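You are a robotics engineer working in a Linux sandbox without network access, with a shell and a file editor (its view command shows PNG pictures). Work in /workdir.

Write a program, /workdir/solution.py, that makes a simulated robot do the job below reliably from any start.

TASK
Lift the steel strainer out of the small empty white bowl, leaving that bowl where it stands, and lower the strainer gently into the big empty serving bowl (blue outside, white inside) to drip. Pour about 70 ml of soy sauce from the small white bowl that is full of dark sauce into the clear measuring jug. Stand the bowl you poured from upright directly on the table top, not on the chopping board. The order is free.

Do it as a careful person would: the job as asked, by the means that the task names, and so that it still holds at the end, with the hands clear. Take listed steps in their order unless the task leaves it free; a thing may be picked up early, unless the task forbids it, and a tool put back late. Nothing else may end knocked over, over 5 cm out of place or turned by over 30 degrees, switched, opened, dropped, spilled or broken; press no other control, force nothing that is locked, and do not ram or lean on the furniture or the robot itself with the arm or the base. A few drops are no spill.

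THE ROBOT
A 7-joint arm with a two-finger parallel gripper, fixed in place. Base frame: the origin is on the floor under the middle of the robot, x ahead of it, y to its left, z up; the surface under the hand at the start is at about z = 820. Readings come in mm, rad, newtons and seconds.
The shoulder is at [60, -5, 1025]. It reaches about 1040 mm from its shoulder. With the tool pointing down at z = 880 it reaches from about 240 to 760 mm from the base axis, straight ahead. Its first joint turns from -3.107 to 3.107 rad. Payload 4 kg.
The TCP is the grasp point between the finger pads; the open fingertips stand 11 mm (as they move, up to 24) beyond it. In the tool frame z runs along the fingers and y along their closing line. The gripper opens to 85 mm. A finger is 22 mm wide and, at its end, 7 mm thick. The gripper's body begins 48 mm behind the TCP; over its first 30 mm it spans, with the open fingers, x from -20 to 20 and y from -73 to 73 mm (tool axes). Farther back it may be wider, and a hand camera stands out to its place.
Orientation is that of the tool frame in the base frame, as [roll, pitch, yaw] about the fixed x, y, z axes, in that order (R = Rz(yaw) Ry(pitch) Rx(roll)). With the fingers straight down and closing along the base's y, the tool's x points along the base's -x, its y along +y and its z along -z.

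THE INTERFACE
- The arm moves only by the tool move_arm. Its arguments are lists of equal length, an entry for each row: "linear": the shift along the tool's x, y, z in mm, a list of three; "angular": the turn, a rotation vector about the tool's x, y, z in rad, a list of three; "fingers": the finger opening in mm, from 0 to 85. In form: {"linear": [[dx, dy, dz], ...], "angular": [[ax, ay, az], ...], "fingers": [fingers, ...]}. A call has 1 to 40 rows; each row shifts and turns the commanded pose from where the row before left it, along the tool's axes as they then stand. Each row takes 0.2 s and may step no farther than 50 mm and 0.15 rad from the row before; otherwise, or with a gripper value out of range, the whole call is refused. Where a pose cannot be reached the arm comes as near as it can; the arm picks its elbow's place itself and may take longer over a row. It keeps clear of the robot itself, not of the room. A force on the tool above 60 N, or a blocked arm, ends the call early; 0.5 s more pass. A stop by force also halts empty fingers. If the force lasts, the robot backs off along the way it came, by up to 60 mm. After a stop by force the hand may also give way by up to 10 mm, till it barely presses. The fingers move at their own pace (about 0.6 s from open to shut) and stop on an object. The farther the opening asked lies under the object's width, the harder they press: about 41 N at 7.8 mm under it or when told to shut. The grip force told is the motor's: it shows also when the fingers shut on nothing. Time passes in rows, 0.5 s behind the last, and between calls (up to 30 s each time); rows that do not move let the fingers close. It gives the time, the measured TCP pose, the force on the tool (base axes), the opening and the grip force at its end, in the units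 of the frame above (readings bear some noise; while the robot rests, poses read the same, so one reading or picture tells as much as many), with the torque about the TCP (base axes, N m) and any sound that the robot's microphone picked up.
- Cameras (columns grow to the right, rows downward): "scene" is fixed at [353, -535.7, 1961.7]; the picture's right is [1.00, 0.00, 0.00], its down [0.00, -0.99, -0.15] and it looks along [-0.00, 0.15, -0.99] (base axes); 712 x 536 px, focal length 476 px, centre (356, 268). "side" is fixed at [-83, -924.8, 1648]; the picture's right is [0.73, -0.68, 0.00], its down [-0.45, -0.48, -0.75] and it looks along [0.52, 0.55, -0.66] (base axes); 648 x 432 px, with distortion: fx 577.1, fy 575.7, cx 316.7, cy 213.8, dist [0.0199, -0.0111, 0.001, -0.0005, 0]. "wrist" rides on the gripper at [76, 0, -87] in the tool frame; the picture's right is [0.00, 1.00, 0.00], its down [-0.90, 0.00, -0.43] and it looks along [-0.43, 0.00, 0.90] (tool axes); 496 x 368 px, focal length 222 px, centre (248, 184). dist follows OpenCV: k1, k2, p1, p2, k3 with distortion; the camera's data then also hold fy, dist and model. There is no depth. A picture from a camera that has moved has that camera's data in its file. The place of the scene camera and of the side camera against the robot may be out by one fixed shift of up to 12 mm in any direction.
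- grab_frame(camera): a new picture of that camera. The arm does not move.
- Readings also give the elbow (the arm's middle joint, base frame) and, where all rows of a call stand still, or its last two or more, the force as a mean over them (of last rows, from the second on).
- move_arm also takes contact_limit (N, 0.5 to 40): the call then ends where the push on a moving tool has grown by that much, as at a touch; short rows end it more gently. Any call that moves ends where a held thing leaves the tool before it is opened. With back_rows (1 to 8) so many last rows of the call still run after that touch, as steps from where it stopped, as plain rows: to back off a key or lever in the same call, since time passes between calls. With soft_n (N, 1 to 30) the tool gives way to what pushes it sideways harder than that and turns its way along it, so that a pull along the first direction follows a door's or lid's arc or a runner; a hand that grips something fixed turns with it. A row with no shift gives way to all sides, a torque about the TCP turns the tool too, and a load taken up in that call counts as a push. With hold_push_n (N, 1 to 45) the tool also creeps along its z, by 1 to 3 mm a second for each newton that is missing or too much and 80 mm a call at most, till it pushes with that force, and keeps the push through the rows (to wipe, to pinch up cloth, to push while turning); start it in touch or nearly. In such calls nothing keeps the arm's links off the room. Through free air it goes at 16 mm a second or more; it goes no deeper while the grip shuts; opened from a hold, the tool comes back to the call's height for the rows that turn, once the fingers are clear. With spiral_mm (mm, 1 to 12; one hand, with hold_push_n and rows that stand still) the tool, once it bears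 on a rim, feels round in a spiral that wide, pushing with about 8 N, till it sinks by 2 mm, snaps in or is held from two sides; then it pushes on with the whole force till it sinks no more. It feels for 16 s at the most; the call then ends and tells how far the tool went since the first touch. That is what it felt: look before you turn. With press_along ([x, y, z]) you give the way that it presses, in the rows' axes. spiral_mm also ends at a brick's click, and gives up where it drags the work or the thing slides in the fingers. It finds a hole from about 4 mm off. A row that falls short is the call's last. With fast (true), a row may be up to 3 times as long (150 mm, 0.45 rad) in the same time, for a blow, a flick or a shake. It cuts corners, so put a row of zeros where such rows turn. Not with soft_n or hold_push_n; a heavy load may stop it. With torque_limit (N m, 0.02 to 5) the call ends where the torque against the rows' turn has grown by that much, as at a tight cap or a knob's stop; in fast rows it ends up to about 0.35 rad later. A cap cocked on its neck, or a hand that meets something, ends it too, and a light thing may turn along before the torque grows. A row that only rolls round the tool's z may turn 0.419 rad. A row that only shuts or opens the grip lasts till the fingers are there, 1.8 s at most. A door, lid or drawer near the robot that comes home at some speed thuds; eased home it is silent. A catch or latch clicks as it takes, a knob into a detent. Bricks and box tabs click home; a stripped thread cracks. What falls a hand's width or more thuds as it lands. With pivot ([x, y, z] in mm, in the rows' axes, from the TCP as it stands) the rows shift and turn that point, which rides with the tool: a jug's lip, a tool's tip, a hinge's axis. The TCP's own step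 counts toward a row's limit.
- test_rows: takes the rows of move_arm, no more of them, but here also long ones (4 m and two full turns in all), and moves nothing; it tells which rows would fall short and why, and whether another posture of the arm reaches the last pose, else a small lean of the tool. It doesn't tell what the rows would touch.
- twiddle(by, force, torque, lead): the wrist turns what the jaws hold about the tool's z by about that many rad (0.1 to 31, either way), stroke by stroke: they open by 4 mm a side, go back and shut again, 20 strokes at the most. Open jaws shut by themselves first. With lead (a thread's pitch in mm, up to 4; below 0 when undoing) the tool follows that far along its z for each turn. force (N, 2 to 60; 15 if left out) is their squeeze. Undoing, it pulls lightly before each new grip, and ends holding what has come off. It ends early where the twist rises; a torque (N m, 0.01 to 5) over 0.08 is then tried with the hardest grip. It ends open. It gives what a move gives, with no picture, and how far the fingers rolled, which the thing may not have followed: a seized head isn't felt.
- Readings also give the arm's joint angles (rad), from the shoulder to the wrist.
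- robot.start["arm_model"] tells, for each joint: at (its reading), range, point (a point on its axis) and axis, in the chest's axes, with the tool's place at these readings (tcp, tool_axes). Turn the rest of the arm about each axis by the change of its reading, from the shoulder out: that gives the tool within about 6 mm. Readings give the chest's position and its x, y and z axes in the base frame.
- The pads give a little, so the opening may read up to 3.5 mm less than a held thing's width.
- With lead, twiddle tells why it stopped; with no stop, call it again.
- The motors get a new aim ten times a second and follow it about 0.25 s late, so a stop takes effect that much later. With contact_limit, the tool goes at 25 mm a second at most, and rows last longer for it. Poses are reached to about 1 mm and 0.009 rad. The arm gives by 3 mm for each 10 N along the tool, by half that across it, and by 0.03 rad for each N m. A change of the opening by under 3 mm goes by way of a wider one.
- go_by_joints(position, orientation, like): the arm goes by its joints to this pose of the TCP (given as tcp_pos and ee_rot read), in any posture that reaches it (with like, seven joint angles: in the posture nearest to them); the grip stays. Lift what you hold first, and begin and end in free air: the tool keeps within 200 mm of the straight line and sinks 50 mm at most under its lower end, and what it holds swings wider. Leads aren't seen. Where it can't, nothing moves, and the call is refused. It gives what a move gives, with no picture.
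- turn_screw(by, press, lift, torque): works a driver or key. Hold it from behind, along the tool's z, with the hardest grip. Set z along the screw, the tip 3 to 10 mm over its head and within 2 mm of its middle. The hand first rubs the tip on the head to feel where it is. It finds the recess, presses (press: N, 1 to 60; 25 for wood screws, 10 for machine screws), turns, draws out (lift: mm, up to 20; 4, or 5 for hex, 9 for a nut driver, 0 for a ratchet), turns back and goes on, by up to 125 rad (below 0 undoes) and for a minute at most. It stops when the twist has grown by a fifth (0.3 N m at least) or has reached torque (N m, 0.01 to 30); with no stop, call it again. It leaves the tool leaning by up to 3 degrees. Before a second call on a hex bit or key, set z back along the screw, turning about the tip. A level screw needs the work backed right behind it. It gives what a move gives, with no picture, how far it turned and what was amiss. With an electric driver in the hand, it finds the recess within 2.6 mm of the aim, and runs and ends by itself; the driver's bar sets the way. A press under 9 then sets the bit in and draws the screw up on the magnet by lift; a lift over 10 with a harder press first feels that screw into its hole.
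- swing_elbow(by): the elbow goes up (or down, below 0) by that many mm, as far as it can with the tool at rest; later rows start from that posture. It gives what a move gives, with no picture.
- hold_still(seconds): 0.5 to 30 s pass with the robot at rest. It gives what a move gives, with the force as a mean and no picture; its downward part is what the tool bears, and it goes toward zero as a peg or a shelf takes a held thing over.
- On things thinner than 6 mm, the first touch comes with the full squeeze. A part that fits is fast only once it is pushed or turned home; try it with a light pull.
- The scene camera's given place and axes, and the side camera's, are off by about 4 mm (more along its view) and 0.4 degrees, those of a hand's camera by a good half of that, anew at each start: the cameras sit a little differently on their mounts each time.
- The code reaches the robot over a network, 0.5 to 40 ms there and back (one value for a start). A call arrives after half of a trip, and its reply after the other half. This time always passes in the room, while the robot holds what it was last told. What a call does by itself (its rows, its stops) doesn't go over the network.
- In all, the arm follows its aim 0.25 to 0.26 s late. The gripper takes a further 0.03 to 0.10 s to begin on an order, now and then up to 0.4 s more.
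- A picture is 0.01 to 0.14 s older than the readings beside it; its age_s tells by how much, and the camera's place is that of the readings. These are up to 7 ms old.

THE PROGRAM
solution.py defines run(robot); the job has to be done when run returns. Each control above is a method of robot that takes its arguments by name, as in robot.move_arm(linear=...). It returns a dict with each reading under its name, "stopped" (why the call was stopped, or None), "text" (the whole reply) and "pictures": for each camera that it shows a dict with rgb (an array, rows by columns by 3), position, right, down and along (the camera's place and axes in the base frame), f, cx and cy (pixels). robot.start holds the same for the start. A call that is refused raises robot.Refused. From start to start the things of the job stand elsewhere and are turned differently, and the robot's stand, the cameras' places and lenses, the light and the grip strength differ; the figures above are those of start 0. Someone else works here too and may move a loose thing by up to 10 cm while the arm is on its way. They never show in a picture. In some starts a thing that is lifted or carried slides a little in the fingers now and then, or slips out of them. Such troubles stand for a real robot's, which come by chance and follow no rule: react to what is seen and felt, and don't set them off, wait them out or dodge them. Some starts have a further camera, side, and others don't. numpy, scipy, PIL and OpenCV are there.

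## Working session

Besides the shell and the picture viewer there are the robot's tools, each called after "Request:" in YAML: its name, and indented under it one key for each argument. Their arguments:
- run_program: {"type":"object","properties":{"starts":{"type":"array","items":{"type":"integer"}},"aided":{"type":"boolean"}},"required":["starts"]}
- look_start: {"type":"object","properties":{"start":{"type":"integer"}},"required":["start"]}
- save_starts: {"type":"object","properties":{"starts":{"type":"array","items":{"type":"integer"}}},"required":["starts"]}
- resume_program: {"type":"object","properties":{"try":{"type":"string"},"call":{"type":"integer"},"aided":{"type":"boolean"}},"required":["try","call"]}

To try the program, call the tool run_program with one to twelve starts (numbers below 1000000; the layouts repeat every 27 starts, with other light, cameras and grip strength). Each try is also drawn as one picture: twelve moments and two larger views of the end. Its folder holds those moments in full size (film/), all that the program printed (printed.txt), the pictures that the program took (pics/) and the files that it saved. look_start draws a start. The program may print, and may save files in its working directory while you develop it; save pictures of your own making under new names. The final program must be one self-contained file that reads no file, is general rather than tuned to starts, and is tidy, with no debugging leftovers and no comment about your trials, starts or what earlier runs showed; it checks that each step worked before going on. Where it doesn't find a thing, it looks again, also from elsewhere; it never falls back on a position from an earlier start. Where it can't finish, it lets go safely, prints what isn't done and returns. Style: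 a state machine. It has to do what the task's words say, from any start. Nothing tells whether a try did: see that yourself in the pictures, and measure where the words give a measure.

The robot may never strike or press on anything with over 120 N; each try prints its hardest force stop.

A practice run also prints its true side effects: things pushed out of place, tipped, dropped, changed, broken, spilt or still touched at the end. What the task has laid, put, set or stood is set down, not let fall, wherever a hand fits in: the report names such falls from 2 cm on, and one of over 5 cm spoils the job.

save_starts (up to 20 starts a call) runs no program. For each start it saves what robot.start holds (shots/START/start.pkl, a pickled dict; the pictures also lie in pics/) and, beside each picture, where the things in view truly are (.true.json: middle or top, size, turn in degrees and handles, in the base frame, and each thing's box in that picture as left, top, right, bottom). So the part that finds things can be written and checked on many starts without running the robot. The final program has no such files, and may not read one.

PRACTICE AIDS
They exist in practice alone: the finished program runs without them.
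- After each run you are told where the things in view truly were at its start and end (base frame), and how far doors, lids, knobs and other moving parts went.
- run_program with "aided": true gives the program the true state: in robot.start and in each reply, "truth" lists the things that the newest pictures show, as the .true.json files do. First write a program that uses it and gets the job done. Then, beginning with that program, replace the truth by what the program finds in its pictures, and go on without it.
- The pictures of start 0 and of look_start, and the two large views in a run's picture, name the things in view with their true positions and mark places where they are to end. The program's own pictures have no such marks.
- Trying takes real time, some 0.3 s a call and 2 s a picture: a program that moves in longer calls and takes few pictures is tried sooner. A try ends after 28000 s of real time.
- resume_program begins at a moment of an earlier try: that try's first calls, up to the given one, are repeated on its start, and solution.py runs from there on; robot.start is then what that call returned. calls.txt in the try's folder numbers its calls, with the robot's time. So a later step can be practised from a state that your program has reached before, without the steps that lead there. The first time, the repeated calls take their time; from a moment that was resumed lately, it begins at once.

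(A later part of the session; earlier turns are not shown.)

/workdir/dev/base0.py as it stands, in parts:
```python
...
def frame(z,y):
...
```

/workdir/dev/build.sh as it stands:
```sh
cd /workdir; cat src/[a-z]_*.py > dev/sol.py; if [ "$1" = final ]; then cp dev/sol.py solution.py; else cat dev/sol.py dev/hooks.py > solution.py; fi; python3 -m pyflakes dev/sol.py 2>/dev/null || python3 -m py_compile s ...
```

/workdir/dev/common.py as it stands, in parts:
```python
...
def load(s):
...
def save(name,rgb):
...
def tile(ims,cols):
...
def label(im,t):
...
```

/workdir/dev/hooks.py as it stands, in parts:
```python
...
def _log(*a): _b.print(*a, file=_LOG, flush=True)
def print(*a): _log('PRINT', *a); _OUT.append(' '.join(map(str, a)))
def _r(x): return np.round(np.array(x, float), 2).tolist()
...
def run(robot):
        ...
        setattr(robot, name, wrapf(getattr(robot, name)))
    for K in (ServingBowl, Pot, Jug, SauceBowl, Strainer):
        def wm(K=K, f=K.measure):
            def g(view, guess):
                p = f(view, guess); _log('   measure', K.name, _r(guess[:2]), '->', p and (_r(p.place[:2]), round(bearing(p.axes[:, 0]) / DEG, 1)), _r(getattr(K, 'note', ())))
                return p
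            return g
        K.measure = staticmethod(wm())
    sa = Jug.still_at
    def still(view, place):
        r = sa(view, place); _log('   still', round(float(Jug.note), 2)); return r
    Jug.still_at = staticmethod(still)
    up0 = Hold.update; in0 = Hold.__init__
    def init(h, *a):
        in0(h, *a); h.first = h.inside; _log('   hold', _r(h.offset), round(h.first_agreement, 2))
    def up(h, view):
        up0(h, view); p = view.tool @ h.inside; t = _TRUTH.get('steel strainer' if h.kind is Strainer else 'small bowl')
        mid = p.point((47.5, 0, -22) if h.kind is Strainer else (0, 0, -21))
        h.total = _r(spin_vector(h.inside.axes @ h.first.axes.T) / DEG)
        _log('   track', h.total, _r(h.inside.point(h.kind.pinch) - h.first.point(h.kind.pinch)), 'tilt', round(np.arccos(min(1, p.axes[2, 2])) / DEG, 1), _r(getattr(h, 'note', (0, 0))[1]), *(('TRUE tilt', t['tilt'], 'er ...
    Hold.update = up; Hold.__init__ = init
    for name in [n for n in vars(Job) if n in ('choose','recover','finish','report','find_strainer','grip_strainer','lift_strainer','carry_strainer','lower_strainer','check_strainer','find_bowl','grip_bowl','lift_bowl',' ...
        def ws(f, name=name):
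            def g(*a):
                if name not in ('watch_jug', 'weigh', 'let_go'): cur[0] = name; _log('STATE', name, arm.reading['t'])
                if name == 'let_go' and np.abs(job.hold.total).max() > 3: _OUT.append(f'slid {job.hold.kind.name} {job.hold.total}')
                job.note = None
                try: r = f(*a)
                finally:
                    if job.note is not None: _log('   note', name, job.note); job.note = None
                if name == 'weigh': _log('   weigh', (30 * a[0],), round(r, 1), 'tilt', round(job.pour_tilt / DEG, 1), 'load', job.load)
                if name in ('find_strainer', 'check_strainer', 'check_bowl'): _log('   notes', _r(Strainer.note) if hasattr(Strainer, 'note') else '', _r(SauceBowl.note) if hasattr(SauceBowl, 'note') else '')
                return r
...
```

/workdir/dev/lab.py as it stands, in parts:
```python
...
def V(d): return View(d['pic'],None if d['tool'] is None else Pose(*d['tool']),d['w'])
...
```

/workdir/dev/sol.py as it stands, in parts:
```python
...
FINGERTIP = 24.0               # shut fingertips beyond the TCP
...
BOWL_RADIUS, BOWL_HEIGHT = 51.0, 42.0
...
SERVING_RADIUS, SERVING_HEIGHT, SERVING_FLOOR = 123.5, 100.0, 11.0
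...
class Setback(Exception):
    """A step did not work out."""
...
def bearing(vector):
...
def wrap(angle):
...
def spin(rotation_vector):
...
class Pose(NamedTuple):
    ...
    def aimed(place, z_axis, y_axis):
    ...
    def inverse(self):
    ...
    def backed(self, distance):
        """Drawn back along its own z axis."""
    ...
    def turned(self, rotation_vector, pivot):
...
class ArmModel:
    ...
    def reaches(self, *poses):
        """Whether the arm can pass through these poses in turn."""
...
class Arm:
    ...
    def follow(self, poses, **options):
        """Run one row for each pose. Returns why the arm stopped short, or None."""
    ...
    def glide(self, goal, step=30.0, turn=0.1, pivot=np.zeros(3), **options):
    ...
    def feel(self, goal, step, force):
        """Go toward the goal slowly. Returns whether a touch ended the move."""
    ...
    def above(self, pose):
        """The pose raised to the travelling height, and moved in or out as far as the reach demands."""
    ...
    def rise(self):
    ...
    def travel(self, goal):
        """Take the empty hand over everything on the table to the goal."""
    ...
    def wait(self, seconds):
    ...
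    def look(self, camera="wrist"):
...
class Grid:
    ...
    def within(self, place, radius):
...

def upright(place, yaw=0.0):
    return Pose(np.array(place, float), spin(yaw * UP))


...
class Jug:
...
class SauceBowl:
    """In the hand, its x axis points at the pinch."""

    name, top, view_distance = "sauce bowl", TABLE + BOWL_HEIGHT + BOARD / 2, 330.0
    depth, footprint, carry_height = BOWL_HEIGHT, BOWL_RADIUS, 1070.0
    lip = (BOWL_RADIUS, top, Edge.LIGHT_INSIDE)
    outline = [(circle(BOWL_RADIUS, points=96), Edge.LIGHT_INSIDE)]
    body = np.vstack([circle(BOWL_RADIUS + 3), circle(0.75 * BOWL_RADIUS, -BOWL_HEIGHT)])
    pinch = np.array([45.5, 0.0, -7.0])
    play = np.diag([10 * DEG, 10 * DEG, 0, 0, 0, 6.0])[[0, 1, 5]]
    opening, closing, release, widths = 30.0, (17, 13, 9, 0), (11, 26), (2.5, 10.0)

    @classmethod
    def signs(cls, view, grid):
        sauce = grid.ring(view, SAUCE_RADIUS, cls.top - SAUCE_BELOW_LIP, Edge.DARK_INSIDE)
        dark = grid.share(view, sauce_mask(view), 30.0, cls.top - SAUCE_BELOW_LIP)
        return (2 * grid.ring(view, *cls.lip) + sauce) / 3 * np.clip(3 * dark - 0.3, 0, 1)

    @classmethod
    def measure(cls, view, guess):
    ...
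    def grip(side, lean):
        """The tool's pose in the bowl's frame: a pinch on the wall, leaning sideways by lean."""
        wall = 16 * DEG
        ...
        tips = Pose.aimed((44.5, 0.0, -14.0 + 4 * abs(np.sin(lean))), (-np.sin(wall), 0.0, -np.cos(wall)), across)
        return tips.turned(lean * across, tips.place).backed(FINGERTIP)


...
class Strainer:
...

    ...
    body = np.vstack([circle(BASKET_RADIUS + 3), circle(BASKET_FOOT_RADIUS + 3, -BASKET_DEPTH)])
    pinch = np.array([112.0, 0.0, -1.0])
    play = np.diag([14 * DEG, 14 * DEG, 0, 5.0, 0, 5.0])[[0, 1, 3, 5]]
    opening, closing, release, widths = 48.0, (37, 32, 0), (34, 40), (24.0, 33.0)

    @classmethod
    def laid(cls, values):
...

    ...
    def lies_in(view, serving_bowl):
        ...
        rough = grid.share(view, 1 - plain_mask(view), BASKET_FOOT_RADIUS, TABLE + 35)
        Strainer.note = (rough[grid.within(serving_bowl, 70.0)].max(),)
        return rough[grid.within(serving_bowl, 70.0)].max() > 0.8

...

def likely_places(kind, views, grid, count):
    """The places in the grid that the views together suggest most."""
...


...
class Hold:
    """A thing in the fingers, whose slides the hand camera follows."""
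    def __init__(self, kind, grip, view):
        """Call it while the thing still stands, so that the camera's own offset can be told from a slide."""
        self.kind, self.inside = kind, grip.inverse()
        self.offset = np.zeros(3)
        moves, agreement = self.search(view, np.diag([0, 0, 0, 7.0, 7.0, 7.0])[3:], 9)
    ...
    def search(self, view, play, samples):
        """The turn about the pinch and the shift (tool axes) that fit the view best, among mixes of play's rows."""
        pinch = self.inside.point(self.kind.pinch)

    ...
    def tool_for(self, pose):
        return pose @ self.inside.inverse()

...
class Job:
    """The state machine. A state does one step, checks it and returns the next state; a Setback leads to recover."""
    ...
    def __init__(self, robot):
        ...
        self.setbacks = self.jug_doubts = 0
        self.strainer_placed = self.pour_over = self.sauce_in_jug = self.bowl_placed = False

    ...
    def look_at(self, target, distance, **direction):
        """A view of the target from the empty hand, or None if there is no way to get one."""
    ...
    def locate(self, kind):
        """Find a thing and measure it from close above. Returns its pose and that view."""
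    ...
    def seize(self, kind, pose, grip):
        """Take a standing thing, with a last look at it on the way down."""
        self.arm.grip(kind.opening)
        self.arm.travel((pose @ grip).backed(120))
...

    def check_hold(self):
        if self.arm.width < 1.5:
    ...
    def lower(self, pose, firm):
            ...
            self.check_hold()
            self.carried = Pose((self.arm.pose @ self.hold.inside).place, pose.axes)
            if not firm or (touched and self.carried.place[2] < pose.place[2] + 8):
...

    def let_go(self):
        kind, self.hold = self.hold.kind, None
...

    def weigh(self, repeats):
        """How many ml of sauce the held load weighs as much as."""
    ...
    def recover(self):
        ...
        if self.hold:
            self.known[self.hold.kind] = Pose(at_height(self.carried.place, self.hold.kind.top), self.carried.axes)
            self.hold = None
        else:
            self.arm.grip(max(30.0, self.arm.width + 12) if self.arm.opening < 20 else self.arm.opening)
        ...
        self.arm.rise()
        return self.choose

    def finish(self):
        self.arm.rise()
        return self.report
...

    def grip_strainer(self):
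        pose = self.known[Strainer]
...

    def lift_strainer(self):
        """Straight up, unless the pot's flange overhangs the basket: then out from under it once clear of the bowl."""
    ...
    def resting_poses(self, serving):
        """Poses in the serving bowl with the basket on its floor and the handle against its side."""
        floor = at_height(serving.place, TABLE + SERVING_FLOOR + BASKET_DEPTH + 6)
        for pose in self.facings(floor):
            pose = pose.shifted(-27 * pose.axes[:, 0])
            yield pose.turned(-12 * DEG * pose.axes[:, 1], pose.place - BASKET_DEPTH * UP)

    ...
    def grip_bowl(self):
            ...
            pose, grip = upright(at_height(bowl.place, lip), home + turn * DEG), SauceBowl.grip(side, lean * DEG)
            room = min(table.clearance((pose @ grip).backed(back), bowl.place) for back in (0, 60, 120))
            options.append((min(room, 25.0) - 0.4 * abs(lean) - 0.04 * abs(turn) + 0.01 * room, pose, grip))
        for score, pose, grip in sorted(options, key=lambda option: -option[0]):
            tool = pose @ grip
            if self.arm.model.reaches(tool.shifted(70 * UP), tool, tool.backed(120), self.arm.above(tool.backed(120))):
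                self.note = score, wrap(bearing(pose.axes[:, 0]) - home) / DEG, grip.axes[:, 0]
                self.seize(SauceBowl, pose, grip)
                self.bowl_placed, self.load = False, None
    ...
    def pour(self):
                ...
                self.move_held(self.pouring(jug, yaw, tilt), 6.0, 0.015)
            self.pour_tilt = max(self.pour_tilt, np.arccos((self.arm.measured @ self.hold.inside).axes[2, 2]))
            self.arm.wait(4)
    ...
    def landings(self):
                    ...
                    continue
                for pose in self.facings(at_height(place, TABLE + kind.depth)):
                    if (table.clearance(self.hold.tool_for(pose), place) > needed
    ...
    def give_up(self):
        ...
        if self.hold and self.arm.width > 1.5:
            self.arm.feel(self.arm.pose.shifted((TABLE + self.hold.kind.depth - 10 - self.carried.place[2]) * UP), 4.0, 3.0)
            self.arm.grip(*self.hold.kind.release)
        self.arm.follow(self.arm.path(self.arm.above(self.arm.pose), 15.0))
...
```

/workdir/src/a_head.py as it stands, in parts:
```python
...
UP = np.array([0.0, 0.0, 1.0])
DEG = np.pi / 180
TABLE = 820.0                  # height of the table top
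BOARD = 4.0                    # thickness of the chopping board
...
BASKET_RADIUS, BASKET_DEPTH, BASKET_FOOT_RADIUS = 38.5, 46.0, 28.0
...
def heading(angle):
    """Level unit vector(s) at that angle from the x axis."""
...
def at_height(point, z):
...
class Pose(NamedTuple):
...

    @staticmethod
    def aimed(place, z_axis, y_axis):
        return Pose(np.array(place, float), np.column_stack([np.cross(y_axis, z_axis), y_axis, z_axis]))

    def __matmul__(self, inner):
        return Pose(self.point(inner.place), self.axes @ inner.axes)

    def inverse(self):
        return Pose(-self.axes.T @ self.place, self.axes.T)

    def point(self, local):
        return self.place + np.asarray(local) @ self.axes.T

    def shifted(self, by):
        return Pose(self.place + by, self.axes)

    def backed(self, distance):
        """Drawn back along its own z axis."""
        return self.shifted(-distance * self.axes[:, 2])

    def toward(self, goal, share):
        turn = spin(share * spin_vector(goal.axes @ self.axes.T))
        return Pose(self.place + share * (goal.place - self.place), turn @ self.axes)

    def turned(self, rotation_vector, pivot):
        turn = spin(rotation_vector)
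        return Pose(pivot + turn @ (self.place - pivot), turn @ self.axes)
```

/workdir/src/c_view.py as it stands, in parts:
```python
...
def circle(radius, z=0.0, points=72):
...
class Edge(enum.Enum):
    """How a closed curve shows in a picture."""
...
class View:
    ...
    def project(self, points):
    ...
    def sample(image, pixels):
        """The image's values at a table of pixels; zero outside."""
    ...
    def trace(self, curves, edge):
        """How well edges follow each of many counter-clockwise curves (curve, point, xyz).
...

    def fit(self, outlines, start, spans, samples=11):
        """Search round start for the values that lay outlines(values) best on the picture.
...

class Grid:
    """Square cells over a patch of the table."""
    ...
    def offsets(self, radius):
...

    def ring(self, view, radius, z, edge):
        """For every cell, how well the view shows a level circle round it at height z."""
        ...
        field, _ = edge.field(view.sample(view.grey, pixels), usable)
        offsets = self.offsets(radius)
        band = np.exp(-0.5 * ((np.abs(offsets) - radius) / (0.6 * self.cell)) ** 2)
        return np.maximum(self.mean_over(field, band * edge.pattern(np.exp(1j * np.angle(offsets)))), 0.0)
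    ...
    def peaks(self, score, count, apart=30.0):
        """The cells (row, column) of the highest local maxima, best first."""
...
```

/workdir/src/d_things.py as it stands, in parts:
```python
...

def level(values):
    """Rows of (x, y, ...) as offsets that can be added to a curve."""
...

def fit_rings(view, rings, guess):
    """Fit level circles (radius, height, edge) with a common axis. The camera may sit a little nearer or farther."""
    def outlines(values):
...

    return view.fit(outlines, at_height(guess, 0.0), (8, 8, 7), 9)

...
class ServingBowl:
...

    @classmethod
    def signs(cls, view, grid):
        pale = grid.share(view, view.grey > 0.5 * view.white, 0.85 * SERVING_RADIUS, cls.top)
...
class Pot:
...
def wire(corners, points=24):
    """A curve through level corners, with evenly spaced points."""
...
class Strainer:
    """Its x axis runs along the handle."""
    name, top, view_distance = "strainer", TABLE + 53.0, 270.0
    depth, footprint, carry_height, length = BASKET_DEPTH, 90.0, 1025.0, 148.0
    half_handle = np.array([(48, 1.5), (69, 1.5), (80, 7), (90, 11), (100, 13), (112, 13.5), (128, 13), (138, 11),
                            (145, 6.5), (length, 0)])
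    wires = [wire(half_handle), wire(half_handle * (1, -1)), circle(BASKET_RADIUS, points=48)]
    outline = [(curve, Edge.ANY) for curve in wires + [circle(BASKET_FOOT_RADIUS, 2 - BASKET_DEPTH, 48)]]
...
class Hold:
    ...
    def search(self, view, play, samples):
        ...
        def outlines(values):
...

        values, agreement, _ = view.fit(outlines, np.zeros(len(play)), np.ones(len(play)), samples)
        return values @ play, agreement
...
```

View /tmp/a.png

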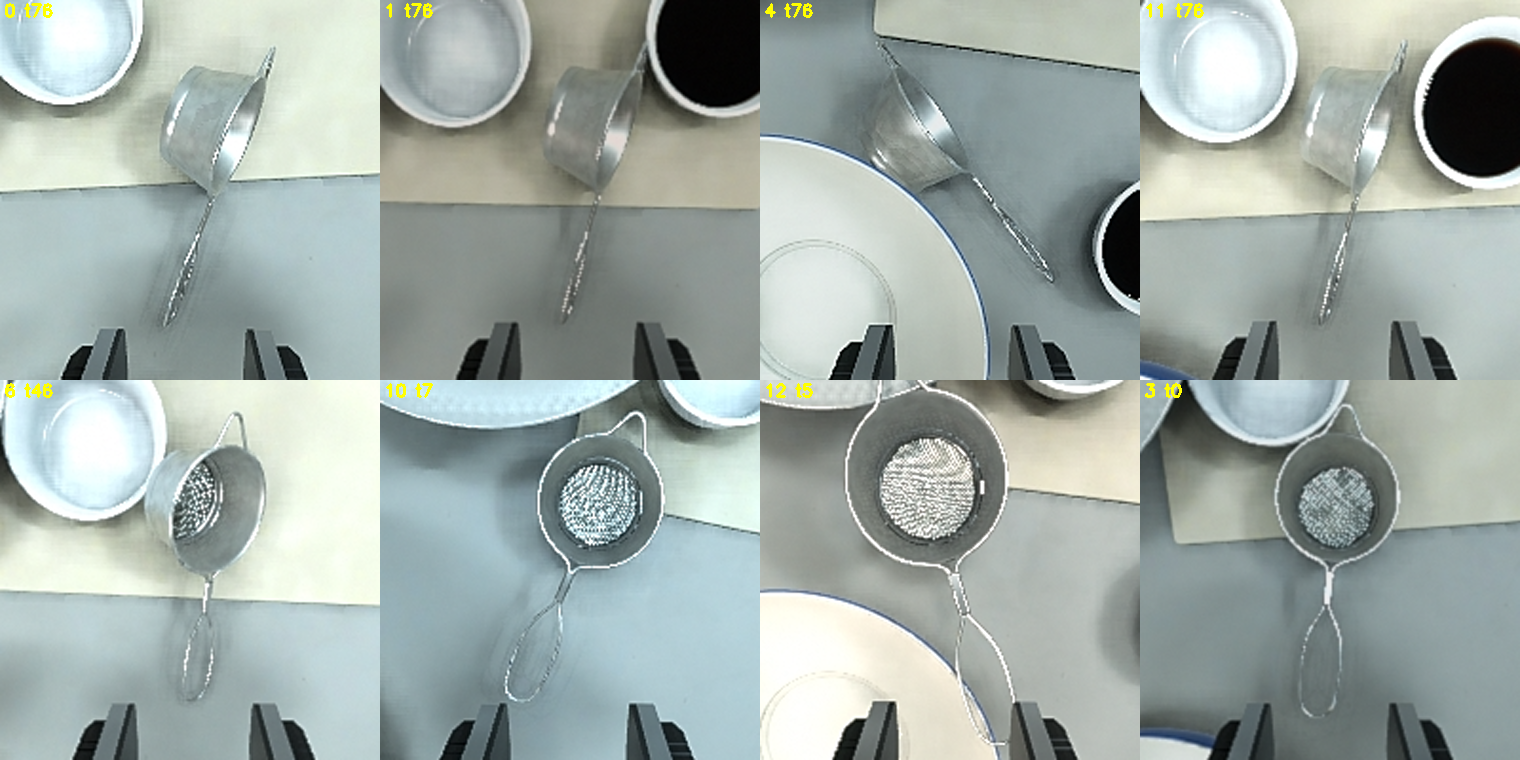

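```bash
cd /workdir && python3 - <<'E'
def sub(f,a,b,n=1):
    s=open(f).read(); assert s.count(a)>=1,(f,a); open(f,'w').write(s.replace(a,b) if n==0 else s.replace(a,b,n))
def between(f,a,b,new):
    s=open(f).read(); i=s.index(a); j=s.index(b,i); open(f,'w').write(s[:i]+new+s[j:])
J='src/f_job.py'; D='src/d_things.py'; H='src/a_head.py'; B='src/b_arm.py'; C='src/c_view.py'
between(C,'    def fit(self, outlines','class Grid','''
def judge(views, outlines):
    """View.trace averaged over views and over a list of (curves, edge)."""
    return np.mean([view.trace(*outline) for view in views for outline in outlines], axis=0)


def fit(views, outlines, start, spans, samples):
    """Search round start for the values that lay outlines(values) best on the pictures.

    outlines gives a list of (curves, edge) for a table of values.
    Returns the values, the agreement of what is in view, and the share in view.
    """
    best, spans = np.array(start, float), np.array(spans, float)
    for _ in range(4):
        steps = [np.linspace(-span, span, samples if span else 1) for span in spans]
        values = best + np.array(list(itertools.product(*steps)))
        agreement, strength, seen = judge(views, outlines(values))
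        winner = strength.argmax()
        best, spans, samples = values[winner], spans * 2.0 / (samples - 1), min(samples, 5)
    return best, agreement[winner] / max(seen[winner], 0.25), seen[winner]


''')
sub(D,'view.fit(outlines, at_height(guess, 0.0)','fit([view], outlines, at_height(guess, 0.0)')
sub(D,'view.fit(outlines, np.zeros(len(play))','fit([view], outlines, np.zeros(len(play))')
between(D,'def level(values):','def fit_rings','')
between(D,'''    @classmethod
    def laid(cls, values):''','''    @staticmethod
    def lies_in''','''    @staticmethod
    def pose(values):
        return Pose(values[:3], Rotation.from_euler("ZYX", values[3:]).as_matrix())

    @classmethod
    def laid(cls, values, parts=3):
        """Both sides of the handle, the rim and the foot, for rows of x, y, z, yaw, pitch and roll."""
        turns = Rotation.from_euler("ZYX", values[:, 3:]).as_matrix().transpose(0, 2, 1)
        edges = [Edge.BRIGHT_LINE] * 3 + [Edge.ANY]
        return [(curve @ turns + values[:, None, :3], edge) for curve, edge in zip(cls.curves[:parts], edges)]

    @classmethod
    def handle(cls, view, place):
        """The upright pose (as for laid) in which both sides of a handle show best, and how well."""
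        values = np.array([(place[0], place[1], cls.top, yaw, 0, 0) for yaw in np.arange(360) * DEG])
        both = np.min([view.trace(*outline)[0] for outline in cls.laid(values, 2)], axis=0)
        return values[both.argmax()], max(both.max(), 0.0)

    @classmethod
    def signs(cls, view, grid):
        rim = grid.ring(view, BASKET_RADIUS, cls.top, Edge.BRIGHT_LINE)
        score = np.zeros_like(rim)
        for cell in grid.peaks(rim, 40, apart=5.0):
            score[cell] = np.sqrt(rim[cell] * cls.handle(view, grid.points[cell])[1])
        return score

    @classmethod
    def measure(cls, view, guess):
        best, agreement, seen = fit([view], cls.laid, cls.handle(view, guess)[0], (5, 5, 7, 3 * DEG, 0, 0), 7)
        weakest = min(view.trace(*outline)[0][0] for outline in cls.laid(best[None]))
        cls.note = (agreement, seen, weakest, best[2])
        best[2] = cls.top
        return cls.pose(best) if agreement > 0.38 and weakest > 0.2 and seen > 0.5 else None

    @classmethod
    def confirm(cls, view, pose):
        start = np.r_[pose.place, Rotation.from_matrix(pose.axes).as_euler("ZYX")]
        best, agreement, seen = fit([view], cls.laid, start, (6, 6, 9, 3 * DEG, 0, 0), 7)
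        cls.note = (agreement, seen, *(best - start)[:3])
        best[2] = start[2]
        return cls.pose(best) if agreement > 0.3 else None

    @staticmethod
    def depth(roll):
        """How far the lowest point lies under the middle of the rim."""
        across = abs(np.sin(roll))
        return max(BASKET_RADIUS * across, BASKET_FOOT_RADIUS * across + BASKET_DEPTH * np.cos(roll), 1.5)

    @classmethod
    def hunches(cls, view, near):
        """Poses (as for laid), in any way it may lie, that put the neck of the handle along an edge in the view."""
        grid = Grid(near, 260.0, 1.75)
        lies = [(roll, TABLE + BOARD / 2 + cls.depth(roll)) for roll in np.array([0, 25, -25, 50, -50, 76, -76, 180]) * DEG]
        for roll, z in lies + [(0.0, cls.top), (0.0, Pot.top)]:
            field = grid.edges(view, z, Edge.ANY)[::2, ::2]
            strong = np.abs(field) > 0.4
            necks = grid.points[::2, ::2][strong] + z * UP
            for sense, error in itertools.product((-90, 90), (-6, -3, 0, 3, 6)):
                yaws = np.angle(field[strong]) / 2 + (sense + error) * DEG
                yield np.column_stack([necks - 58 * heading(yaws), yaws, 0 * yaws, 0 * yaws + roll])

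    @classmethod
    def fallen(cls, views, near):
        """Find it wherever it has come to lie, in views from several sides."""
        shortlist = np.vstack([values[np.argsort(-judge(views[:1], cls.laid(values))[0])[:40]]
                               for values in cls.hunches(views[0], near) if len(values)])
        fits = []
        for start in shortlist[np.argsort(-judge(views, cls.laid(shortlist, 4))[0])[:8]]:
            start, _, _ = fit(views, cls.laid, start, (4, 4, 6, 3 * DEG, 0, 0), 5)
            fits.append(fit(views, lambda values: cls.laid(values, 4), start, (2, 2, 3, DEG, 5 * DEG, 12 * DEG), 4))
        best, agreement, seen = max(fits, key=lambda result: result[1] * result[2])
        cls.note = [(np.r_[b[:3], b[3:] / DEG].round().tolist(), round(float(a), 2), round(float(s), 2)) for b, a, s in fits]
        return cls.pose(best) if agreement > 0.3 and seen > 0.5 else None

''')
between(D,"    wires = [wire(half_handle)","    body =",'''    curves = [wire(half_handle), wire(half_handle * (1, -1)), circle(BASKET_RADIUS, points=48),
              circle(BASKET_FOOT_RADIUS, 2 - BASKET_DEPTH, 48)]
    outline = [(curve, Edge.ANY) for curve in curves]
''')
sub(D,'    depth, footprint, carry_height, length = BASKET_DEPTH, 90.0, 1025.0, 148.0\n','    footprint, carry_height, length = 90.0, 1025.0, 148.0\n')
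between(C,'    def ring(self','        offsets = self.offsets(radius)\n        band','''    def edges(self, view, z, edge):
        """The view's edges (as by Edge.field) as they would run at height z."""
        pixels = view.project(self.points + z * UP)
        usable = ndimage.binary_erosion(view.sample(view.usable, pixels) > 0.99, iterations=2)
        return edge.field(view.sample(view.grey, pixels), usable)[0]

    def ring(self, view, radius, z, edge):
        """For every cell, how well the view shows a level circle round it at height z."""
        field = self.edges(view, z, edge)
''')
E
cat > dev/ev5.py <<'E'
from lab import *
jobs=[(f'021_start{s}',(-3,-1)) for s in (0,1,2,3,4,5,6,8,9,10,11,12)]+[('017_start124',(24,68))]
for run,idx in jobs:
    W=pickle.load(open(f'/workdir/runs/{run}/views.pkl','rb')); vs=[V(W[i]) for i in idx][::-1]; t=W[idx[-1]]['truth']['steel strainer']
    t0=time.time(); p=Strainer.fallen(vs,np.array(t['centre'])+[50,40,0])
    print(run[4:],t['tilt'],t['yaw'],None if p is None else np.round(p.point((47.5,0,-22))-t['centre']),f'{time.time()-t0:.0f}s',sorted(Strainer.note,key=lambda r:-r[1]*r[2])[0], [r[1] for r in Strainer.note])
E
cd dev && python3 ev5.py
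```

```text
start0 76 112.0 [-1. 20.  1.] 13s ([496.0, -491.0, 855.0, 111.0, 5.0, -86.0], 0.33, 1.0) [0.33, 0.33, 0.33, 0.24, 0.28, 0.22, 0.33, 0.26]
start1 76 121.0 [ 46. -75.  -2.] 12s ([547.0, -488.0, 856.0, -59.0, 12.0, 88.0], 0.37, 0.96) [0.3, 0.26, 0.33, 0.32, 0.34, 0.37, 0.27, 0.27]
start2 0 128.0 [-1.  3. -2.] 13s ([540.0, -399.0, 868.0, 127.0, 2.0, -2.0], 0.51, 1.0) [0.5, 0.5, 0.5, 0.5, 0.37, 0.5, 0.51, 0.37]
start3 0 127.0 [-1.  2. -6.] 11s ([473.0, -451.0, 865.0, 127.0, 2.0, 1.0], 0.67, 1.0) [0.67, 0.67, 0.67, 0.67, 0.67, 0.67, 0.67, 0.67]
start4 76 -134.0 [-0.  5. -5.] 9s ([533.0, 87.0, 851.0, -134.0, 12.0, -86.0], 0.42, 0.96) [0.41, 0.34, 0.47, 0.37, 0.42, 0.42, 0.31, 0.31]
start5 0 148.0 [-1.  1. -2.] 8s ([626.0, -411.0, 872.0, 149.0, 2.0, -1.0], 0.75, 1.0) [0.74, 0.75, 0.75, 0.75, 0.75, 0.74, 0.75, 0.74]
start6 46 131.0 [ 37.  30. -12.] 7s ([576.0, -329.0, 844.0, -135.0, 11.0, 86.0], 0.48, 1.0) [0.48, 0.24, 0.22, 0.22, 0.48, 0.31, 0.2, 0.2]
start8 0 142.0 [-4. -0. -3.] 7s ([560.0, -264.0, 863.0, 142.0, 1.0, -1.0], 0.56, 1.0) [0.56, 0.56, 0.56, 0.56, 0.56, 0.56, 0.56, 0.55]
start9 0 150.0 [-4.  3. -3.] 7s ([542.0, -281.0, 863.0, 149.0, 1.0, -1.0], 0.66, 1.0) [0.66, 0.66, 0.65, 0.65, 0.66, 0.66, 0.65, 0.59]
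start10 7 124.0 [ 1. -0.  1.] 8s ([593.0, -363.0, 870.0, 124.0, 8.0, -1.0], 0.54, 0.87) [0.54, 0.45, 0.54, 0.38, 0.46, 0.53, 0.36, 0.53]
start11 76 118.0 [-3. 17.  5.] 8s ([447.0, -438.0, 858.0, 117.0, 1.0, -82.0], 0.35, 1.0) [0.35, 0.22, 0.23, 0.24, 0.23, 0.35, 0.23, 0.22]
start12 5 160.0 [-1.  0. -6.] 8s ([486.0, -306.0, 931.0, 159.0, 6.0, -1.0], 0.65, 0.94) [0.65, 0.65, 0.39, 0.4, 0.41, 0.42, 0.38, 0.38]
start124 180 -160.0 [-3. -1.  5.] 7s ([644.0, -63.0, 827.0, -160.0, 3.0, 179.0], 0.73, 0.87) [0.7, 0.73, 0.7, 0.72, 0.7, 0.72, 0.7, 0.73]
```

```bash
cd /workdir && python3 - <<'E'
def sub(f,a,b,n=1):
    s=open(f).read(); assert s.count(a)>=1,(f,a); open(f,'w').write(s.replace(a,b) if n==0 else s.replace(a,b,n))
def between(f,a,b,new):
    s=open(f).read(); i=s.index(a); j=s.index(b,i); open(f,'w').write(s[:i]+new+s[j:])
J='src/f_job.py'; D='src/d_things.py'; H='src/a_head.py'; B='src/b_arm.py'; C='src/c_view.py'
sub(D,'def upright(place','''class Grip(NamedTuple):
    """A way to hold a thing. The tool's pose and the pinch are in the thing's frame."""

    tool: Pose
    pinch: tuple
    opening: float      # on the way in
    closing: tuple      # the openings through which the fingers shut
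    widths: tuple       # the least and most that they may then read
    release: tuple      # the openings through which they let go
    roll: float = 0.0   # about its x axis, with which the thing is carried


def upright(place''')
between(D,"    depth, footprint, carry_height = BOWL","    lip =","    footprint, carry_height = BOWL_RADIUS, 1070.0\n")
sub(D,"    pinch = np.array([45.5, 0.0, -7.0])\n","")
sub(D,"    opening, closing, release, widths = 30.0, (17, 13, 9, 0), (11, 26), (2.5, 10.0)\n","")
sub(D,"    pinch = np.array([112.0, 0.0, -1.0])\n","")
sub(D,"    opening, closing, release, widths = 48.0, (37, 32, 0), (34, 40), (24.0, 33.0)\n","")
sub(D,'''    @classmethod
    def on_board(''','''    @classmethod
    def confirm(cls, view, pose):
        seen = cls.measure(view, pose.place)
        return seen and Pose(at_height(seen.place, pose.place[2]), pose.axes)

    @staticmethod
    def depth(roll):
        return BOWL_HEIGHT

    @classmethod
    def on_board(''')
sub(D,'''"""The tool's pose in the bowl's frame: a pinch''','''"""A pinch''')
sub(D,"        return tips.turned(lean * across, tips.place).backed(FINGERTIP)\n","""        tool = tips.turned(lean * across, tips.place).backed(FINGERTIP)
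        return Grip(tool, (45.5, 0.0, -7.0), 30, (17, 13, 9, 0), (2.5, 10), (11, 26))
""")
between(D,'''    @classmethod
    def grip(cls, side, lean):
        """The tool's pose in the strainer's''','def likely_places','''    @staticmethod
    def grip(roll, side, lean):
        """A pinch that leans away from the basket: across the wire loop, flat on it, or round the upturned basket."""
        if abs(roll) < 60 * DEG:
            roll, pinch, short, fingers = 0.0, (112.0, 0.0, -1.0), 8.0, (48, (37, 32, 0), (24, 33), (34, 40))
        elif abs(roll) < 135 * DEG:
            roll, pinch, short, fingers = np.sign(roll) * np.pi / 2, (105.0, 0.0, 0.0), 3.0, (30, (12, 0), (1.5, 8), (12, 26))
        else:
            roll, pinch, short, fingers = np.pi, (0.0, 0.0, -16.0), 12.0, (85, (76, 0), (55, 78), (78, 85))
        level = Pose(np.array(pinch), spin((-roll, 0.0, 0.0)))
        tool = level @ Pose.aimed(np.zeros(3), (-np.sin(lean), 0.0, -np.cos(lean)), (0.0, side, 0.0)).backed(short)
        return Grip(tool, pinch, *fingers, roll)


''')
sub(D,"        self.kind, self.inside = kind, grip.inverse()\n","""        self.kind, self.grip, self.inside = kind, grip, grip.tool.inverse()
        self.lie = Pose(np.zeros(3), spin((grip.roll, 0.0, 0.0)))
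        self.depth = kind.depth(grip.roll)
""")
sub(D,"self.kind.pinch","self.grip.pinch",0)
sub(D,"        return pose @ self.inside.inverse()","        return pose @ self.lie @ self.inside.inverse()\n\n    def pose_at(self, tool):\n        return tool @ self.inside @ self.lie.inverse()")
between(J,"        self.arm.grip(kind.opening)","    def check_hold",'''        self.arm.grip(grip.opening)
        self.arm.travel((pose @ grip.tool).backed(120))
        self.arm.glide((pose @ grip.tool).backed(40), step=8.0, contact_limit=5.0)
        pose = kind.confirm(self.arm.look(), pose)
        if not pose:
            raise Setback(f"the {kind.name} is no longer where it was")
        if self.arm.feel(pose @ grip.tool, 3.0, 4.0):
            raise Setback(f"the fingers met something on their way to the {kind.name}")
        self.arm.grip(*grip.closing)
        if not grip.widths[0] < self.arm.width < grip.widths[1]:
            raise Setback(f"the fingers did not close on the {kind.name} as they should")
        self.hold = Hold(kind, grip, self.arm.look())
        self.picked_from = self.carried = self.hold.pose_at(self.arm.pose)

''')
between(J,"    def let_go(self):","    def weigh(",'''    def part_with(self):
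        """Note where the thing that was held is to be looked for."""
        kind, place = self.hold.kind, self.hold.pose_at(self.arm.pose).place
        self.known[kind] = upright(at_height(place, kind.top))
        self.strainer_astray |= kind is Strainer
        self.hold = None

    def let_go(self):
        self.arm.grip(*self.hold.grip.release)
        self.part_with()
        self.arm.glide(self.arm.pose.backed(45), step=7.0)
        self.arm.rise()

''')
sub(J,'''            self.known[self.hold.kind] = Pose(at_height(self.carried.place, self.hold.kind.top), self.carried.axes)
            self.hold = None
''','''            self.part_with()
''')
sub(J,"Pose((self.arm.pose @ self.hold.inside).place,","Pose(self.hold.pose_at(self.arm.pose).place,",0)
sub(J,"np.arccos((self.arm.measured @ self.hold.inside).axes[2, 2])","np.arccos(self.hold.pose_at(self.arm.measured).axes[2, 2])")
sub(J,"self.strainer_placed = self.pour_over =","self.strainer_astray = self.strainer_placed = self.pour_over =")
sub(J,'''            return self.choose
        strainer, view = self.locate(Strainer)''','''            return self.choose
        if self.strainer_astray:
            return self.find_fallen_strainer
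        strainer, view = self.locate(Strainer)''')
between(J,"    def grip_strainer(self):","    def lift_strainer",'''    def find_fallen_strainer(self):
        """Once it has left the hand, it may lie any way up."""
        near = at_height(self.known[Strainer].place, TABLE + 30)
        for distance in (400.0, 300.0):
            views = [self.look_at(near, distance, dip=dip * DEG, aside=aside * DEG) for dip, aside in ((90, 0), (55, -70), (55, 70))]
            views = [view for view in views if view]
            pose = views and Strainer.fallen(views, near)
            self.note = Strainer.note
            if not pose:
                self.strainer_astray = False
                raise Setback("the strainer is not near where it left the hand")
            near = pose.point((40.0, 0.0, 0.0))
        self.known[Strainer] = pose
        return self.grip_strainer

    def grip_strainer(self):
        pose = self.known[Strainer]
        roll = np.arctan2(pose.axes[2, 1], pose.axes[2, 2])
        for side, lean in itertools.product((1, -1), (13, 25, 0, -15)):
            grip = Strainer.grip(roll, side, lean * DEG)
            tool = pose @ grip.tool
            if self.arm.model.reaches(tool, tool.backed(120), self.arm.above(tool.backed(120))):
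                self.emptied = self.emptied or [pose]
                self.seize(Strainer, pose, grip)
                return self.lift_strainer
        raise Setback("the strainer's handle is out of reach")

''')
sub(J,'''TABLE + SERVING_FLOOR + BASKET_DEPTH + 6)''','''TABLE + SERVING_FLOOR + max(self.hold.depth, 36.0) + 6)''')
sub(J,"pose.place - BASKET_DEPTH * UP)","pose.place - self.hold.depth * UP)")
sub(J,"(pose @ grip).backed(back)","(pose @ grip.tool).backed(back)")
sub(J,"            tool = pose @ grip\n","            tool = pose @ grip.tool\n")
sub(J,"                self.note = score, wrap(bearing(pose.axes[:, 0]) - home) / DEG, grip.axes[:, 0]\n","")
sub(J,"TABLE + kind.depth)","TABLE + self.hold.depth)")
sub(J,"TABLE + self.hold.kind.depth - 10","TABLE + self.hold.depth - 10")
sub(J,"self.arm.grip(*self.hold.kind.release)","self.arm.grip(*self.hold.grip.release)")
h='dev/hooks.py'
sub(h,"h.kind.pinch","h.grip.pinch",0)
sub(h,"'put_back',","'find_fallen_strainer','put_back',")
sub(h,"    sa = Jug.still_at","""    sc = Strainer.confirm
    def conf(view, pose):
        r = sc(view, pose); _log('   confirm', _r(Strainer.note)); return r
    Strainer.confirm = staticmethod(conf)
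    sa = Jug.still_at""")
sub(h,"_r(Strainer.note) if hasattr(Strainer, 'note') else ''","getattr(Strainer, 'lies', '')")
sub(D,"Strainer.note = (rough[grid.within(serving_bowl, 70.0)].max(),)","Strainer.lies = rough[grid.within(serving_bowl, 70.0)].max()")
E
sh dev/build.sh
cat > dev/exp_drop.py <<'E'

import random as _rnd
_mh = Job.move_held
def _move_held(self, pose, step, turn=0.06):
    if self.hold.kind is Strainer and not getattr(self, 'dropped', 0) and pose.place[2] > 1000:
        self.dropped = 1
        path = self.arm.path(self.hold.tool_for(pose), step, turn, pivot=self.hold.inside.place)
        k = _rnd.randrange(1, 4)
        self.arm.follow(path[:k]); at = (self.arm.pose @ self.hold.inside).place
        self.arm.opening = _rnd.choice([29.5, 30.5, 31.5]); self.arm.follow((path[k:] + [path[-1]] * 6)[:6]); self.arm.grip(36); self.arm.wait(2); self.arm.grip(0)
        self.arm.look('scene'); t = _TRUTH['steel strainer']; print('dropped', t['centre'], 'tilt', t['tilt'])
        raise Setback('drop')
    _mh(self, pose, step, turn)
Job.move_held = _move_held
_i0 = Job.__init__
def _init(self, robot): _i0(self, robot); self.pour_over = self.bowl_placed = self.sauce_in_jug = True
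Job.__init__ = _init
def _finish(self):
    self.look_at(at_height(self.arm.model.shoulder + 640 * heading(self.table_bearing), TABLE + 900), 300.0, dip=-10 * DEG); return self.report
E
cat dev/sol.py dev/exp_drop.py dev/hooks.py > solution.py
```

```text
(no output)
```

Request:
run_program:
  starts: [0,1,6,11,13,17]
  aided: true

```text
start 0: the program ran to its end; ended at 214 s after 138 calls; force stops 0; side effects: strainer was dropped, not set down; picture: runs/022_start0/film.png
truly, at the start (base frame, mm): steel strainer middle [595.0, -447.0, 851.0], turned 142.0 degrees; serving bowl middle [379.0, -223.0, 870.0], turned -139.0 degrees; small bowl middle [519.0, -758.0, 841.0], turned 61.0 degrees; measuring jug middle [208.0, -435.0, 892.0], turned 89.0 degrees; work table top [587.0, -445.0, 820.0], turned -135.0 degrees
truly, at the end (base frame, mm): steel strainer middle [499.0, -467.0, 848.0], turned 116.0 degrees; serving bowl middle [379.0, -223.0, 870.0], turned -139.0 degrees; small bowl middle [519.0, -758.0, 841.0], turned 61.0 degrees; measuring jug middle [208.0, -435.0, 892.0], turned 89.0 degrees; work table top [587.0, -445.0, 820.0], turned -135.0 degrees; aluminium pot middle [747.0, -397.0, 876.0], turned 47.0 degrees; small bowl middle [630.0, -482.0, 845.0], turned 47.0 degrees; mortar middle [916.0, -576.0, 865.0], turned -135.0 degrees; wooden spoon middle [852.0, -223.0, 828.0], turned -49.0 degrees; chopping board middle [575.0, -525.0, 822.0], turned 47.0 degrees; pestle middle [1022.0, -498.0, 839.0], turned -111.0 degrees; sauce ladle middle [912.0, -177.0, 850.0], turned -38.0 degrees; green bowl middle [778.0, -714.0, 841.0], turned -135.0 degrees; dial middle [1128.0, -378.0, 868.0], turned to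 0.0 degrees (shut 0.0, open 355.0); kitchen timer middle [1128.0, -378.0, 837.0], turned -145.0 degrees
truly, parts that move: dial turns from 0 (shut) to 355 (open) degrees: 0 at the start, 0 to 0 on the way, 0 at the end
dropped [499.0, -467.0, 848.0] tilt 76 | lift_strainer: drop | find_fallen_strainer: the strainer is not near where it left the hand | find_strainer: the strainer is not found | Not done: the strainer is not in the serving bowl tilt 14.0

start 1: the program ran to its end; ended at 198 s after 130 calls; force stops 0; side effects: strainer was dropped, not set down; picture: runs/022_start1/film.png
truly, at the start (base frame, mm): steel strainer middle [631.0, -411.0, 851.0], turned 142.0 degrees; serving bowl middle [622.0, 45.0, 870.0], turned 45.0 degrees; small bowl middle [552.0, -579.0, 845.0], turned 65.0 degrees; measuring jug middle [265.0, -438.0, 892.0], turned 17.0 degrees; work table top [622.0, -410.0, 820.0], turned -135.0 degrees
truly, at the end (base frame, mm): steel strainer middle [543.0, -436.0, 848.0], turned 120.0 degrees; serving bowl middle [622.0, 45.0, 870.0], turned 45.0 degrees; small bowl middle [552.0, -579.0, 845.0], turned 65.0 degrees; measuring jug middle [265.0, -438.0, 892.0], turned 17.0 degrees; work table top [622.0, -410.0, 820.0], turned -135.0 degrees; chopping board middle [610.0, -490.0, 822.0], turned 47.0 degrees; small bowl middle [665.0, -446.0, 845.0], turned 46.0 degrees; teaspoon middle [364.0, -640.0, 827.0], turned -35.0 degrees; sauce bottle middle [467.0, -820.0, 911.0], turned -147.0 degrees; aluminium pot middle [782.0, -361.0, 876.0], turned 47.0 degrees; lid middle [725.0, -795.0, 887.0], turned -125.0 degrees; salt jar middle [725.0, -795.0, 855.0], turned -125.0 degrees; green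 bowl middle [813.0, -679.0, 841.0], turned -135.0 degrees; side plate middle [251.0, -732.0, 830.0], turned -135.0 degrees
dropped [543.0, -436.0, 848.0] tilt 76 | lift_strainer: drop | find_fallen_strainer: the strainer is not near where it left the hand | find_strainer: the strainer is not found | Not done: the strainer is not in the serving bowl tilt 14.0

start 6: the program ran to its end; ended at 228 s after 146 calls; force stops 0; side effects: strainer was dropped, not set down; picture: runs/022_start6/film.png
truly, at the start (base frame, mm): steel strainer middle [595.0, -376.0, 851.0], turned 142.0 degrees; serving bowl middle [469.0, -74.0, 870.0], turned -37.0 degrees; small bowl middle [671.0, -566.0, 841.0], turned -111.0 degrees; measuring jug middle [221.0, -370.0, 892.0], turned -155.0 degrees; work table top [587.0, -375.0, 820.0], turned -135.0 degrees
truly, at the end (base frame, mm): steel strainer middle [507.0, -420.0, 848.0], turned 126.0 degrees; serving bowl middle [469.0, -74.0, 870.0], turned -37.0 degrees; small bowl middle [671.0, -566.0, 841.0], turned -111.0 degrees; measuring jug middle [221.0, -370.0, 892.0], turned -155.0 degrees; work table top [587.0, -375.0, 820.0], turned -135.0 degrees; aluminium pot middle [747.0, -326.0, 876.0], turned 47.0 degrees; mortar middle [916.0, -505.0, 865.0], turned -135.0 degrees; small bowl middle [630.0, -411.0, 845.0], turned 46.0 degrees; green bowl middle [778.0, -643.0, 841.0], turned -135.0 degrees; chopping board middle [575.0, -455.0, 822.0], turned 47.0 degrees; pestle middle [1022.0, -428.0, 839.0], turned -111.0 degrees; wooden spoon middle [852.0, -152.0, 828.0], turned -49.0 degrees; lid middle [690.0, -760.0, 887.0], turned -125.0 degrees; sauce ladle middle [912.0, -106.0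, 850.0], turned -38.0 degrees; salt jar middle [690.0, -760.0, 855.0], turned -125.0 degrees; dial middle [1128.0, -307.0, 868.0], turned to 0.0 degrees (shut 0.0, open 355.0)
truly, parts that move: right table drawer slides from 0 (shut) to 320 (open) mm: 0 at the start, 0 to 0 on the way, 0 at the end; left table drawer slides from 0 (shut) to 320 (open) mm: 0 at the start, 0 to 0 on the way, 0 at the end; dial turns from 0 (shut) to 355 (open) degrees: 0 at the start, 0 to 0 on the way, 0 at the end; kitchen scale tare button slides from 0 (shut) to 2 (open) mm: -0 at the start, -0 to -0 on the way, -0 at the end
dropped [507.0, -420.0, 848.0] tilt 76 | lift_strainer: drop | find_fallen_strainer: the strainer is not near where it left the hand | find_strainer: the strainer is not found | Not done: the strainer is not in the serving bowl tilt 14.0

start 11: the program ran to its end; ended at 224 s after 146 calls; force stops 0; side effects: none; picture: runs/022_start11/film.png
truly, at the start (base frame, mm): steel strainer middle [525.0, -376.0, 851.0], turned 142.0 degrees; serving bowl middle [401.0, -139.0, 870.0], turned -44.0 degrees; small bowl middle [412.0, -513.0, 845.0], turned -109.0 degrees; measuring jug middle [207.0, -359.0, 892.0], turned -101.0 degrees; work table top [516.0, -375.0, 820.0], turned -135.0 degrees
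truly, at the end (base frame, mm): steel strainer middle [440.0, -422.0, 848.0], turned 123.0 degrees; serving bowl middle [401.0, -139.0, 870.0], turned -44.0 degrees; small bowl middle [412.0, -513.0, 845.0], turned -109.0 degrees; measuring jug middle [207.0, -359.0, 892.0], turned -101.0 degrees; work table top [516.0, -375.0, 820.0], turned -135.0 degrees; aluminium pot middle [676.0, -326.0, 876.0], turned 47.0 degrees; small bowl middle [559.0, -411.0, 845.0], turned 47.0 degrees; mortar middle [845.0, -505.0, 865.0], turned -135.0 degrees; chopping board middle [504.0, -455.0, 822.0], turned 47.0 degrees; green bowl middle [707.0, -643.0, 841.0], turned -135.0 degrees; pestle middle [951.0, -428.0, 839.0], turned -111.0 degrees; wooden spoon middle [781.0, -152.0, 828.0], turned -49.0 degrees; lid middle [619.0, -760.0, 887.0], turned -125.0 degrees; salt jar middle [619.0, -760.0, 855.0], turned -125.0 degrees; sauce ladle middle [842.0, -106.0, 850.0], turned -38.0 degrees
truly, parts that move: right table drawer slides from 0 (shut) to 320 (open) mm: 0 at the start, 0 to 0 on the way, 0 at the end; left table drawer slides from 0 (shut) to 320 (open) mm: 0 at the start, 0 to 0 on the way, 0 at the end; dial turns from 0 (shut) to 355 (open) degrees: 0 at the start, 0 to 0 on the way, 0 at the end
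dropped [440.0, -422.0, 848.0] tilt 76 | lift_strainer: drop | find_fallen_strainer: the strainer is not near where it left the hand | find_strainer: the strainer is not found | Not done: the strainer is not in the serving bowl tilt 14.0

start 13: the program ran to its end; ended at 157 s after 80 calls; force stops 0; side effects: strainer was dropped, not set down; picture: runs/022_start13/film.png
truly, at the start (base frame, mm): steel strainer middle [631.0, -411.0, 851.0], turned 142.0 degrees; serving bowl middle [608.0, -85.0, 870.0], turned -135.0 degrees; small bowl middle [540.0, -569.0, 845.0], turned 46.0 degrees; measuring jug middle [188.0, -446.0, 892.0], turned -78.0 degrees; work table top [622.0, -410.0, 820.0], turned -135.0 degrees
truly, at the end (base frame, mm): steel strainer middle [538.0, -437.0, 848.0], turned 118.0 degrees; serving bowl middle [608.0, -85.0, 870.0], turned -135.0 degrees; small bowl middle [540.0, -569.0, 845.0], turned 46.0 degrees; measuring jug middle [188.0, -446.0, 892.0], turned -78.0 degrees; work table top [622.0, -410.0, 820.0], turned -135.0 degrees; sauce ladle middle [946.0, -143.0, 850.0], turned -36.0 degrees; wooden spoon middle [887.0, -187.0, 828.0], turned -49.0 degrees; aluminium pot middle [782.0, -361.0, 876.0], turned 47.0 degrees; pot lid middle [1057.0, 32.0, 838.0], turned -135.0 degrees; kitchen scale tare button middle [1168.0, -151.0, 839.0], slid to -0.0 (shut 0.0, open 2.0)
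truly, parts that move: kitchen scale tare button slides from 0 (shut) to 2 (open) mm: -0 at the start, -0 to -0 on the way, -0 at the end; dial turns from 0 (shut) to 355 (open) degrees: 0 at the start, 0 to 0 on the way, 0 at the end
dropped [538.0, -437.0, 848.0] tilt 76 | lift_strainer: drop | grip_strainer: the strainer's handle is out of reach | grip_strainer: the strainer's handle is out of reach | grip_strainer: the fingers did not close on the strainer as they should | Not done: the strainer is not in the serving bowl tilt 14.0

start 17: the program ran to its end; ended at 172 s after 124 calls; force stops 0; side effects: strainer was dropped, not set down; picture: runs/022_start17/film.png
truly, at the start (base frame, mm): steel strainer middle [687.0, 55.0, 851.0], turned -173.0 degrees; serving bowl middle [440.0, 270.0, 870.0], turned -90.0 degrees; small bowl middle [737.0, -101.0, 845.0], turned 100.0 degrees; measuring jug middle [411.0, 11.0, 892.0], turned 89.0 degrees; work table top [680.0, 50.0, 820.0], turned -90.0 degrees
truly, at the end (base frame, mm): steel strainer middle [646.0, -16.0, 846.0], turned 179.0 degrees; serving bowl middle [440.0, 270.0, 870.0], turned -90.0 degrees; small bowl middle [737.0, -101.0, 845.0], turned 100.0 degrees; measuring jug middle [411.0, 11.0, 892.0], turned 89.0 degrees; work table top [680.0, 50.0, 820.0], turned -90.0 degrees
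dropped [646.0, -16.0, 846.0] tilt 50 | lift_strainer: drop | find_fallen_strainer: the strainer is not near where it left the hand | find_strainer: the arm finds no way to a place | find_strainer: the arm finds no way to a place | Not done: the strainer is not in the serving bowl tilt 14.0
```

```bash
cd /workdir && cat > dev/v6.py <<'E'
from lab import *
ims=[]
for s in (0,6,17):
    W=pickle.load(open(f'/workdir/runs/022_start{s}/views.pkl','rb')); ds=[d for d in W if d['state']=='find_fallen_strainer'][:3]
    for d in ds:
        v=V(d); t=d['truth']['steel strainer']
        c=v.project(np.array(t['centre'],float)).astype(int)
        im=np.pad(d['pic']['rgb'],((75,75),(75,75),(0,0)))[c[1]:c[1]+150,c[0]:c[0]+150]
        ims.append(label(cv2.resize(im,None,fx=2,fy=2,interpolation=cv2.INTER_CUBIC),f"{s} t{t['tilt']}"))
save('/tmp/a.png',tile(ims,5))
E
cd dev && python3 v6.py; grep -B4 -A2 "finds no way" ../runs/022_start17/log.txt | cut -c1-150 | head -9; grep -h -B1 REFUSED ../runs/02[12]*/log.txt | cut -c1-140 | sort | uniq -c | head
```

```text
  pic 36 wrist
  REFUSED go_by_joints it found no way there; nothing moved
  go_b 141.8 [294.6, 419.1, 1149.9] F [-0.7, -0.1, 0.0] w 30.0   [1.05, 0.42, -0.02, 1.0, 0.01, 1.73, -0.0]
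  REFUSED go_by_joints it found no way there; nothing moved
PRINT find_strainer: the arm finds no way to a place
STATE recover 141.8
  move 142.6 [294.8, 418.9, 1150.1] F [0.14, 0.0, 0.25] w 30.0   [1.05, 0.41, -0.02, 1.0, 0.0, 1.73, -0.0]
--
  pic 45 wrist
      4   REFUSED go_by_joints it found no way there; nothing moved
      1   go_b 141.8 [294.6, 419.1, 1149.9] F [-0.7, -0.1, 0.0] w 30.0   [1.05, 0.42, -0.02, 1.0, 0.01, 1.73, -0.0]
      1   go_b 171.2 [294.2, 418.8, 1150.3] F [-0.8, 0.2, -0.9] w 30.0   [1.03, 0.42, -0.04, 0.99, 0.02, 1.73, -0.01]
      1   pic 36 wrist
      1   pic 45 wrist
      1 --
```

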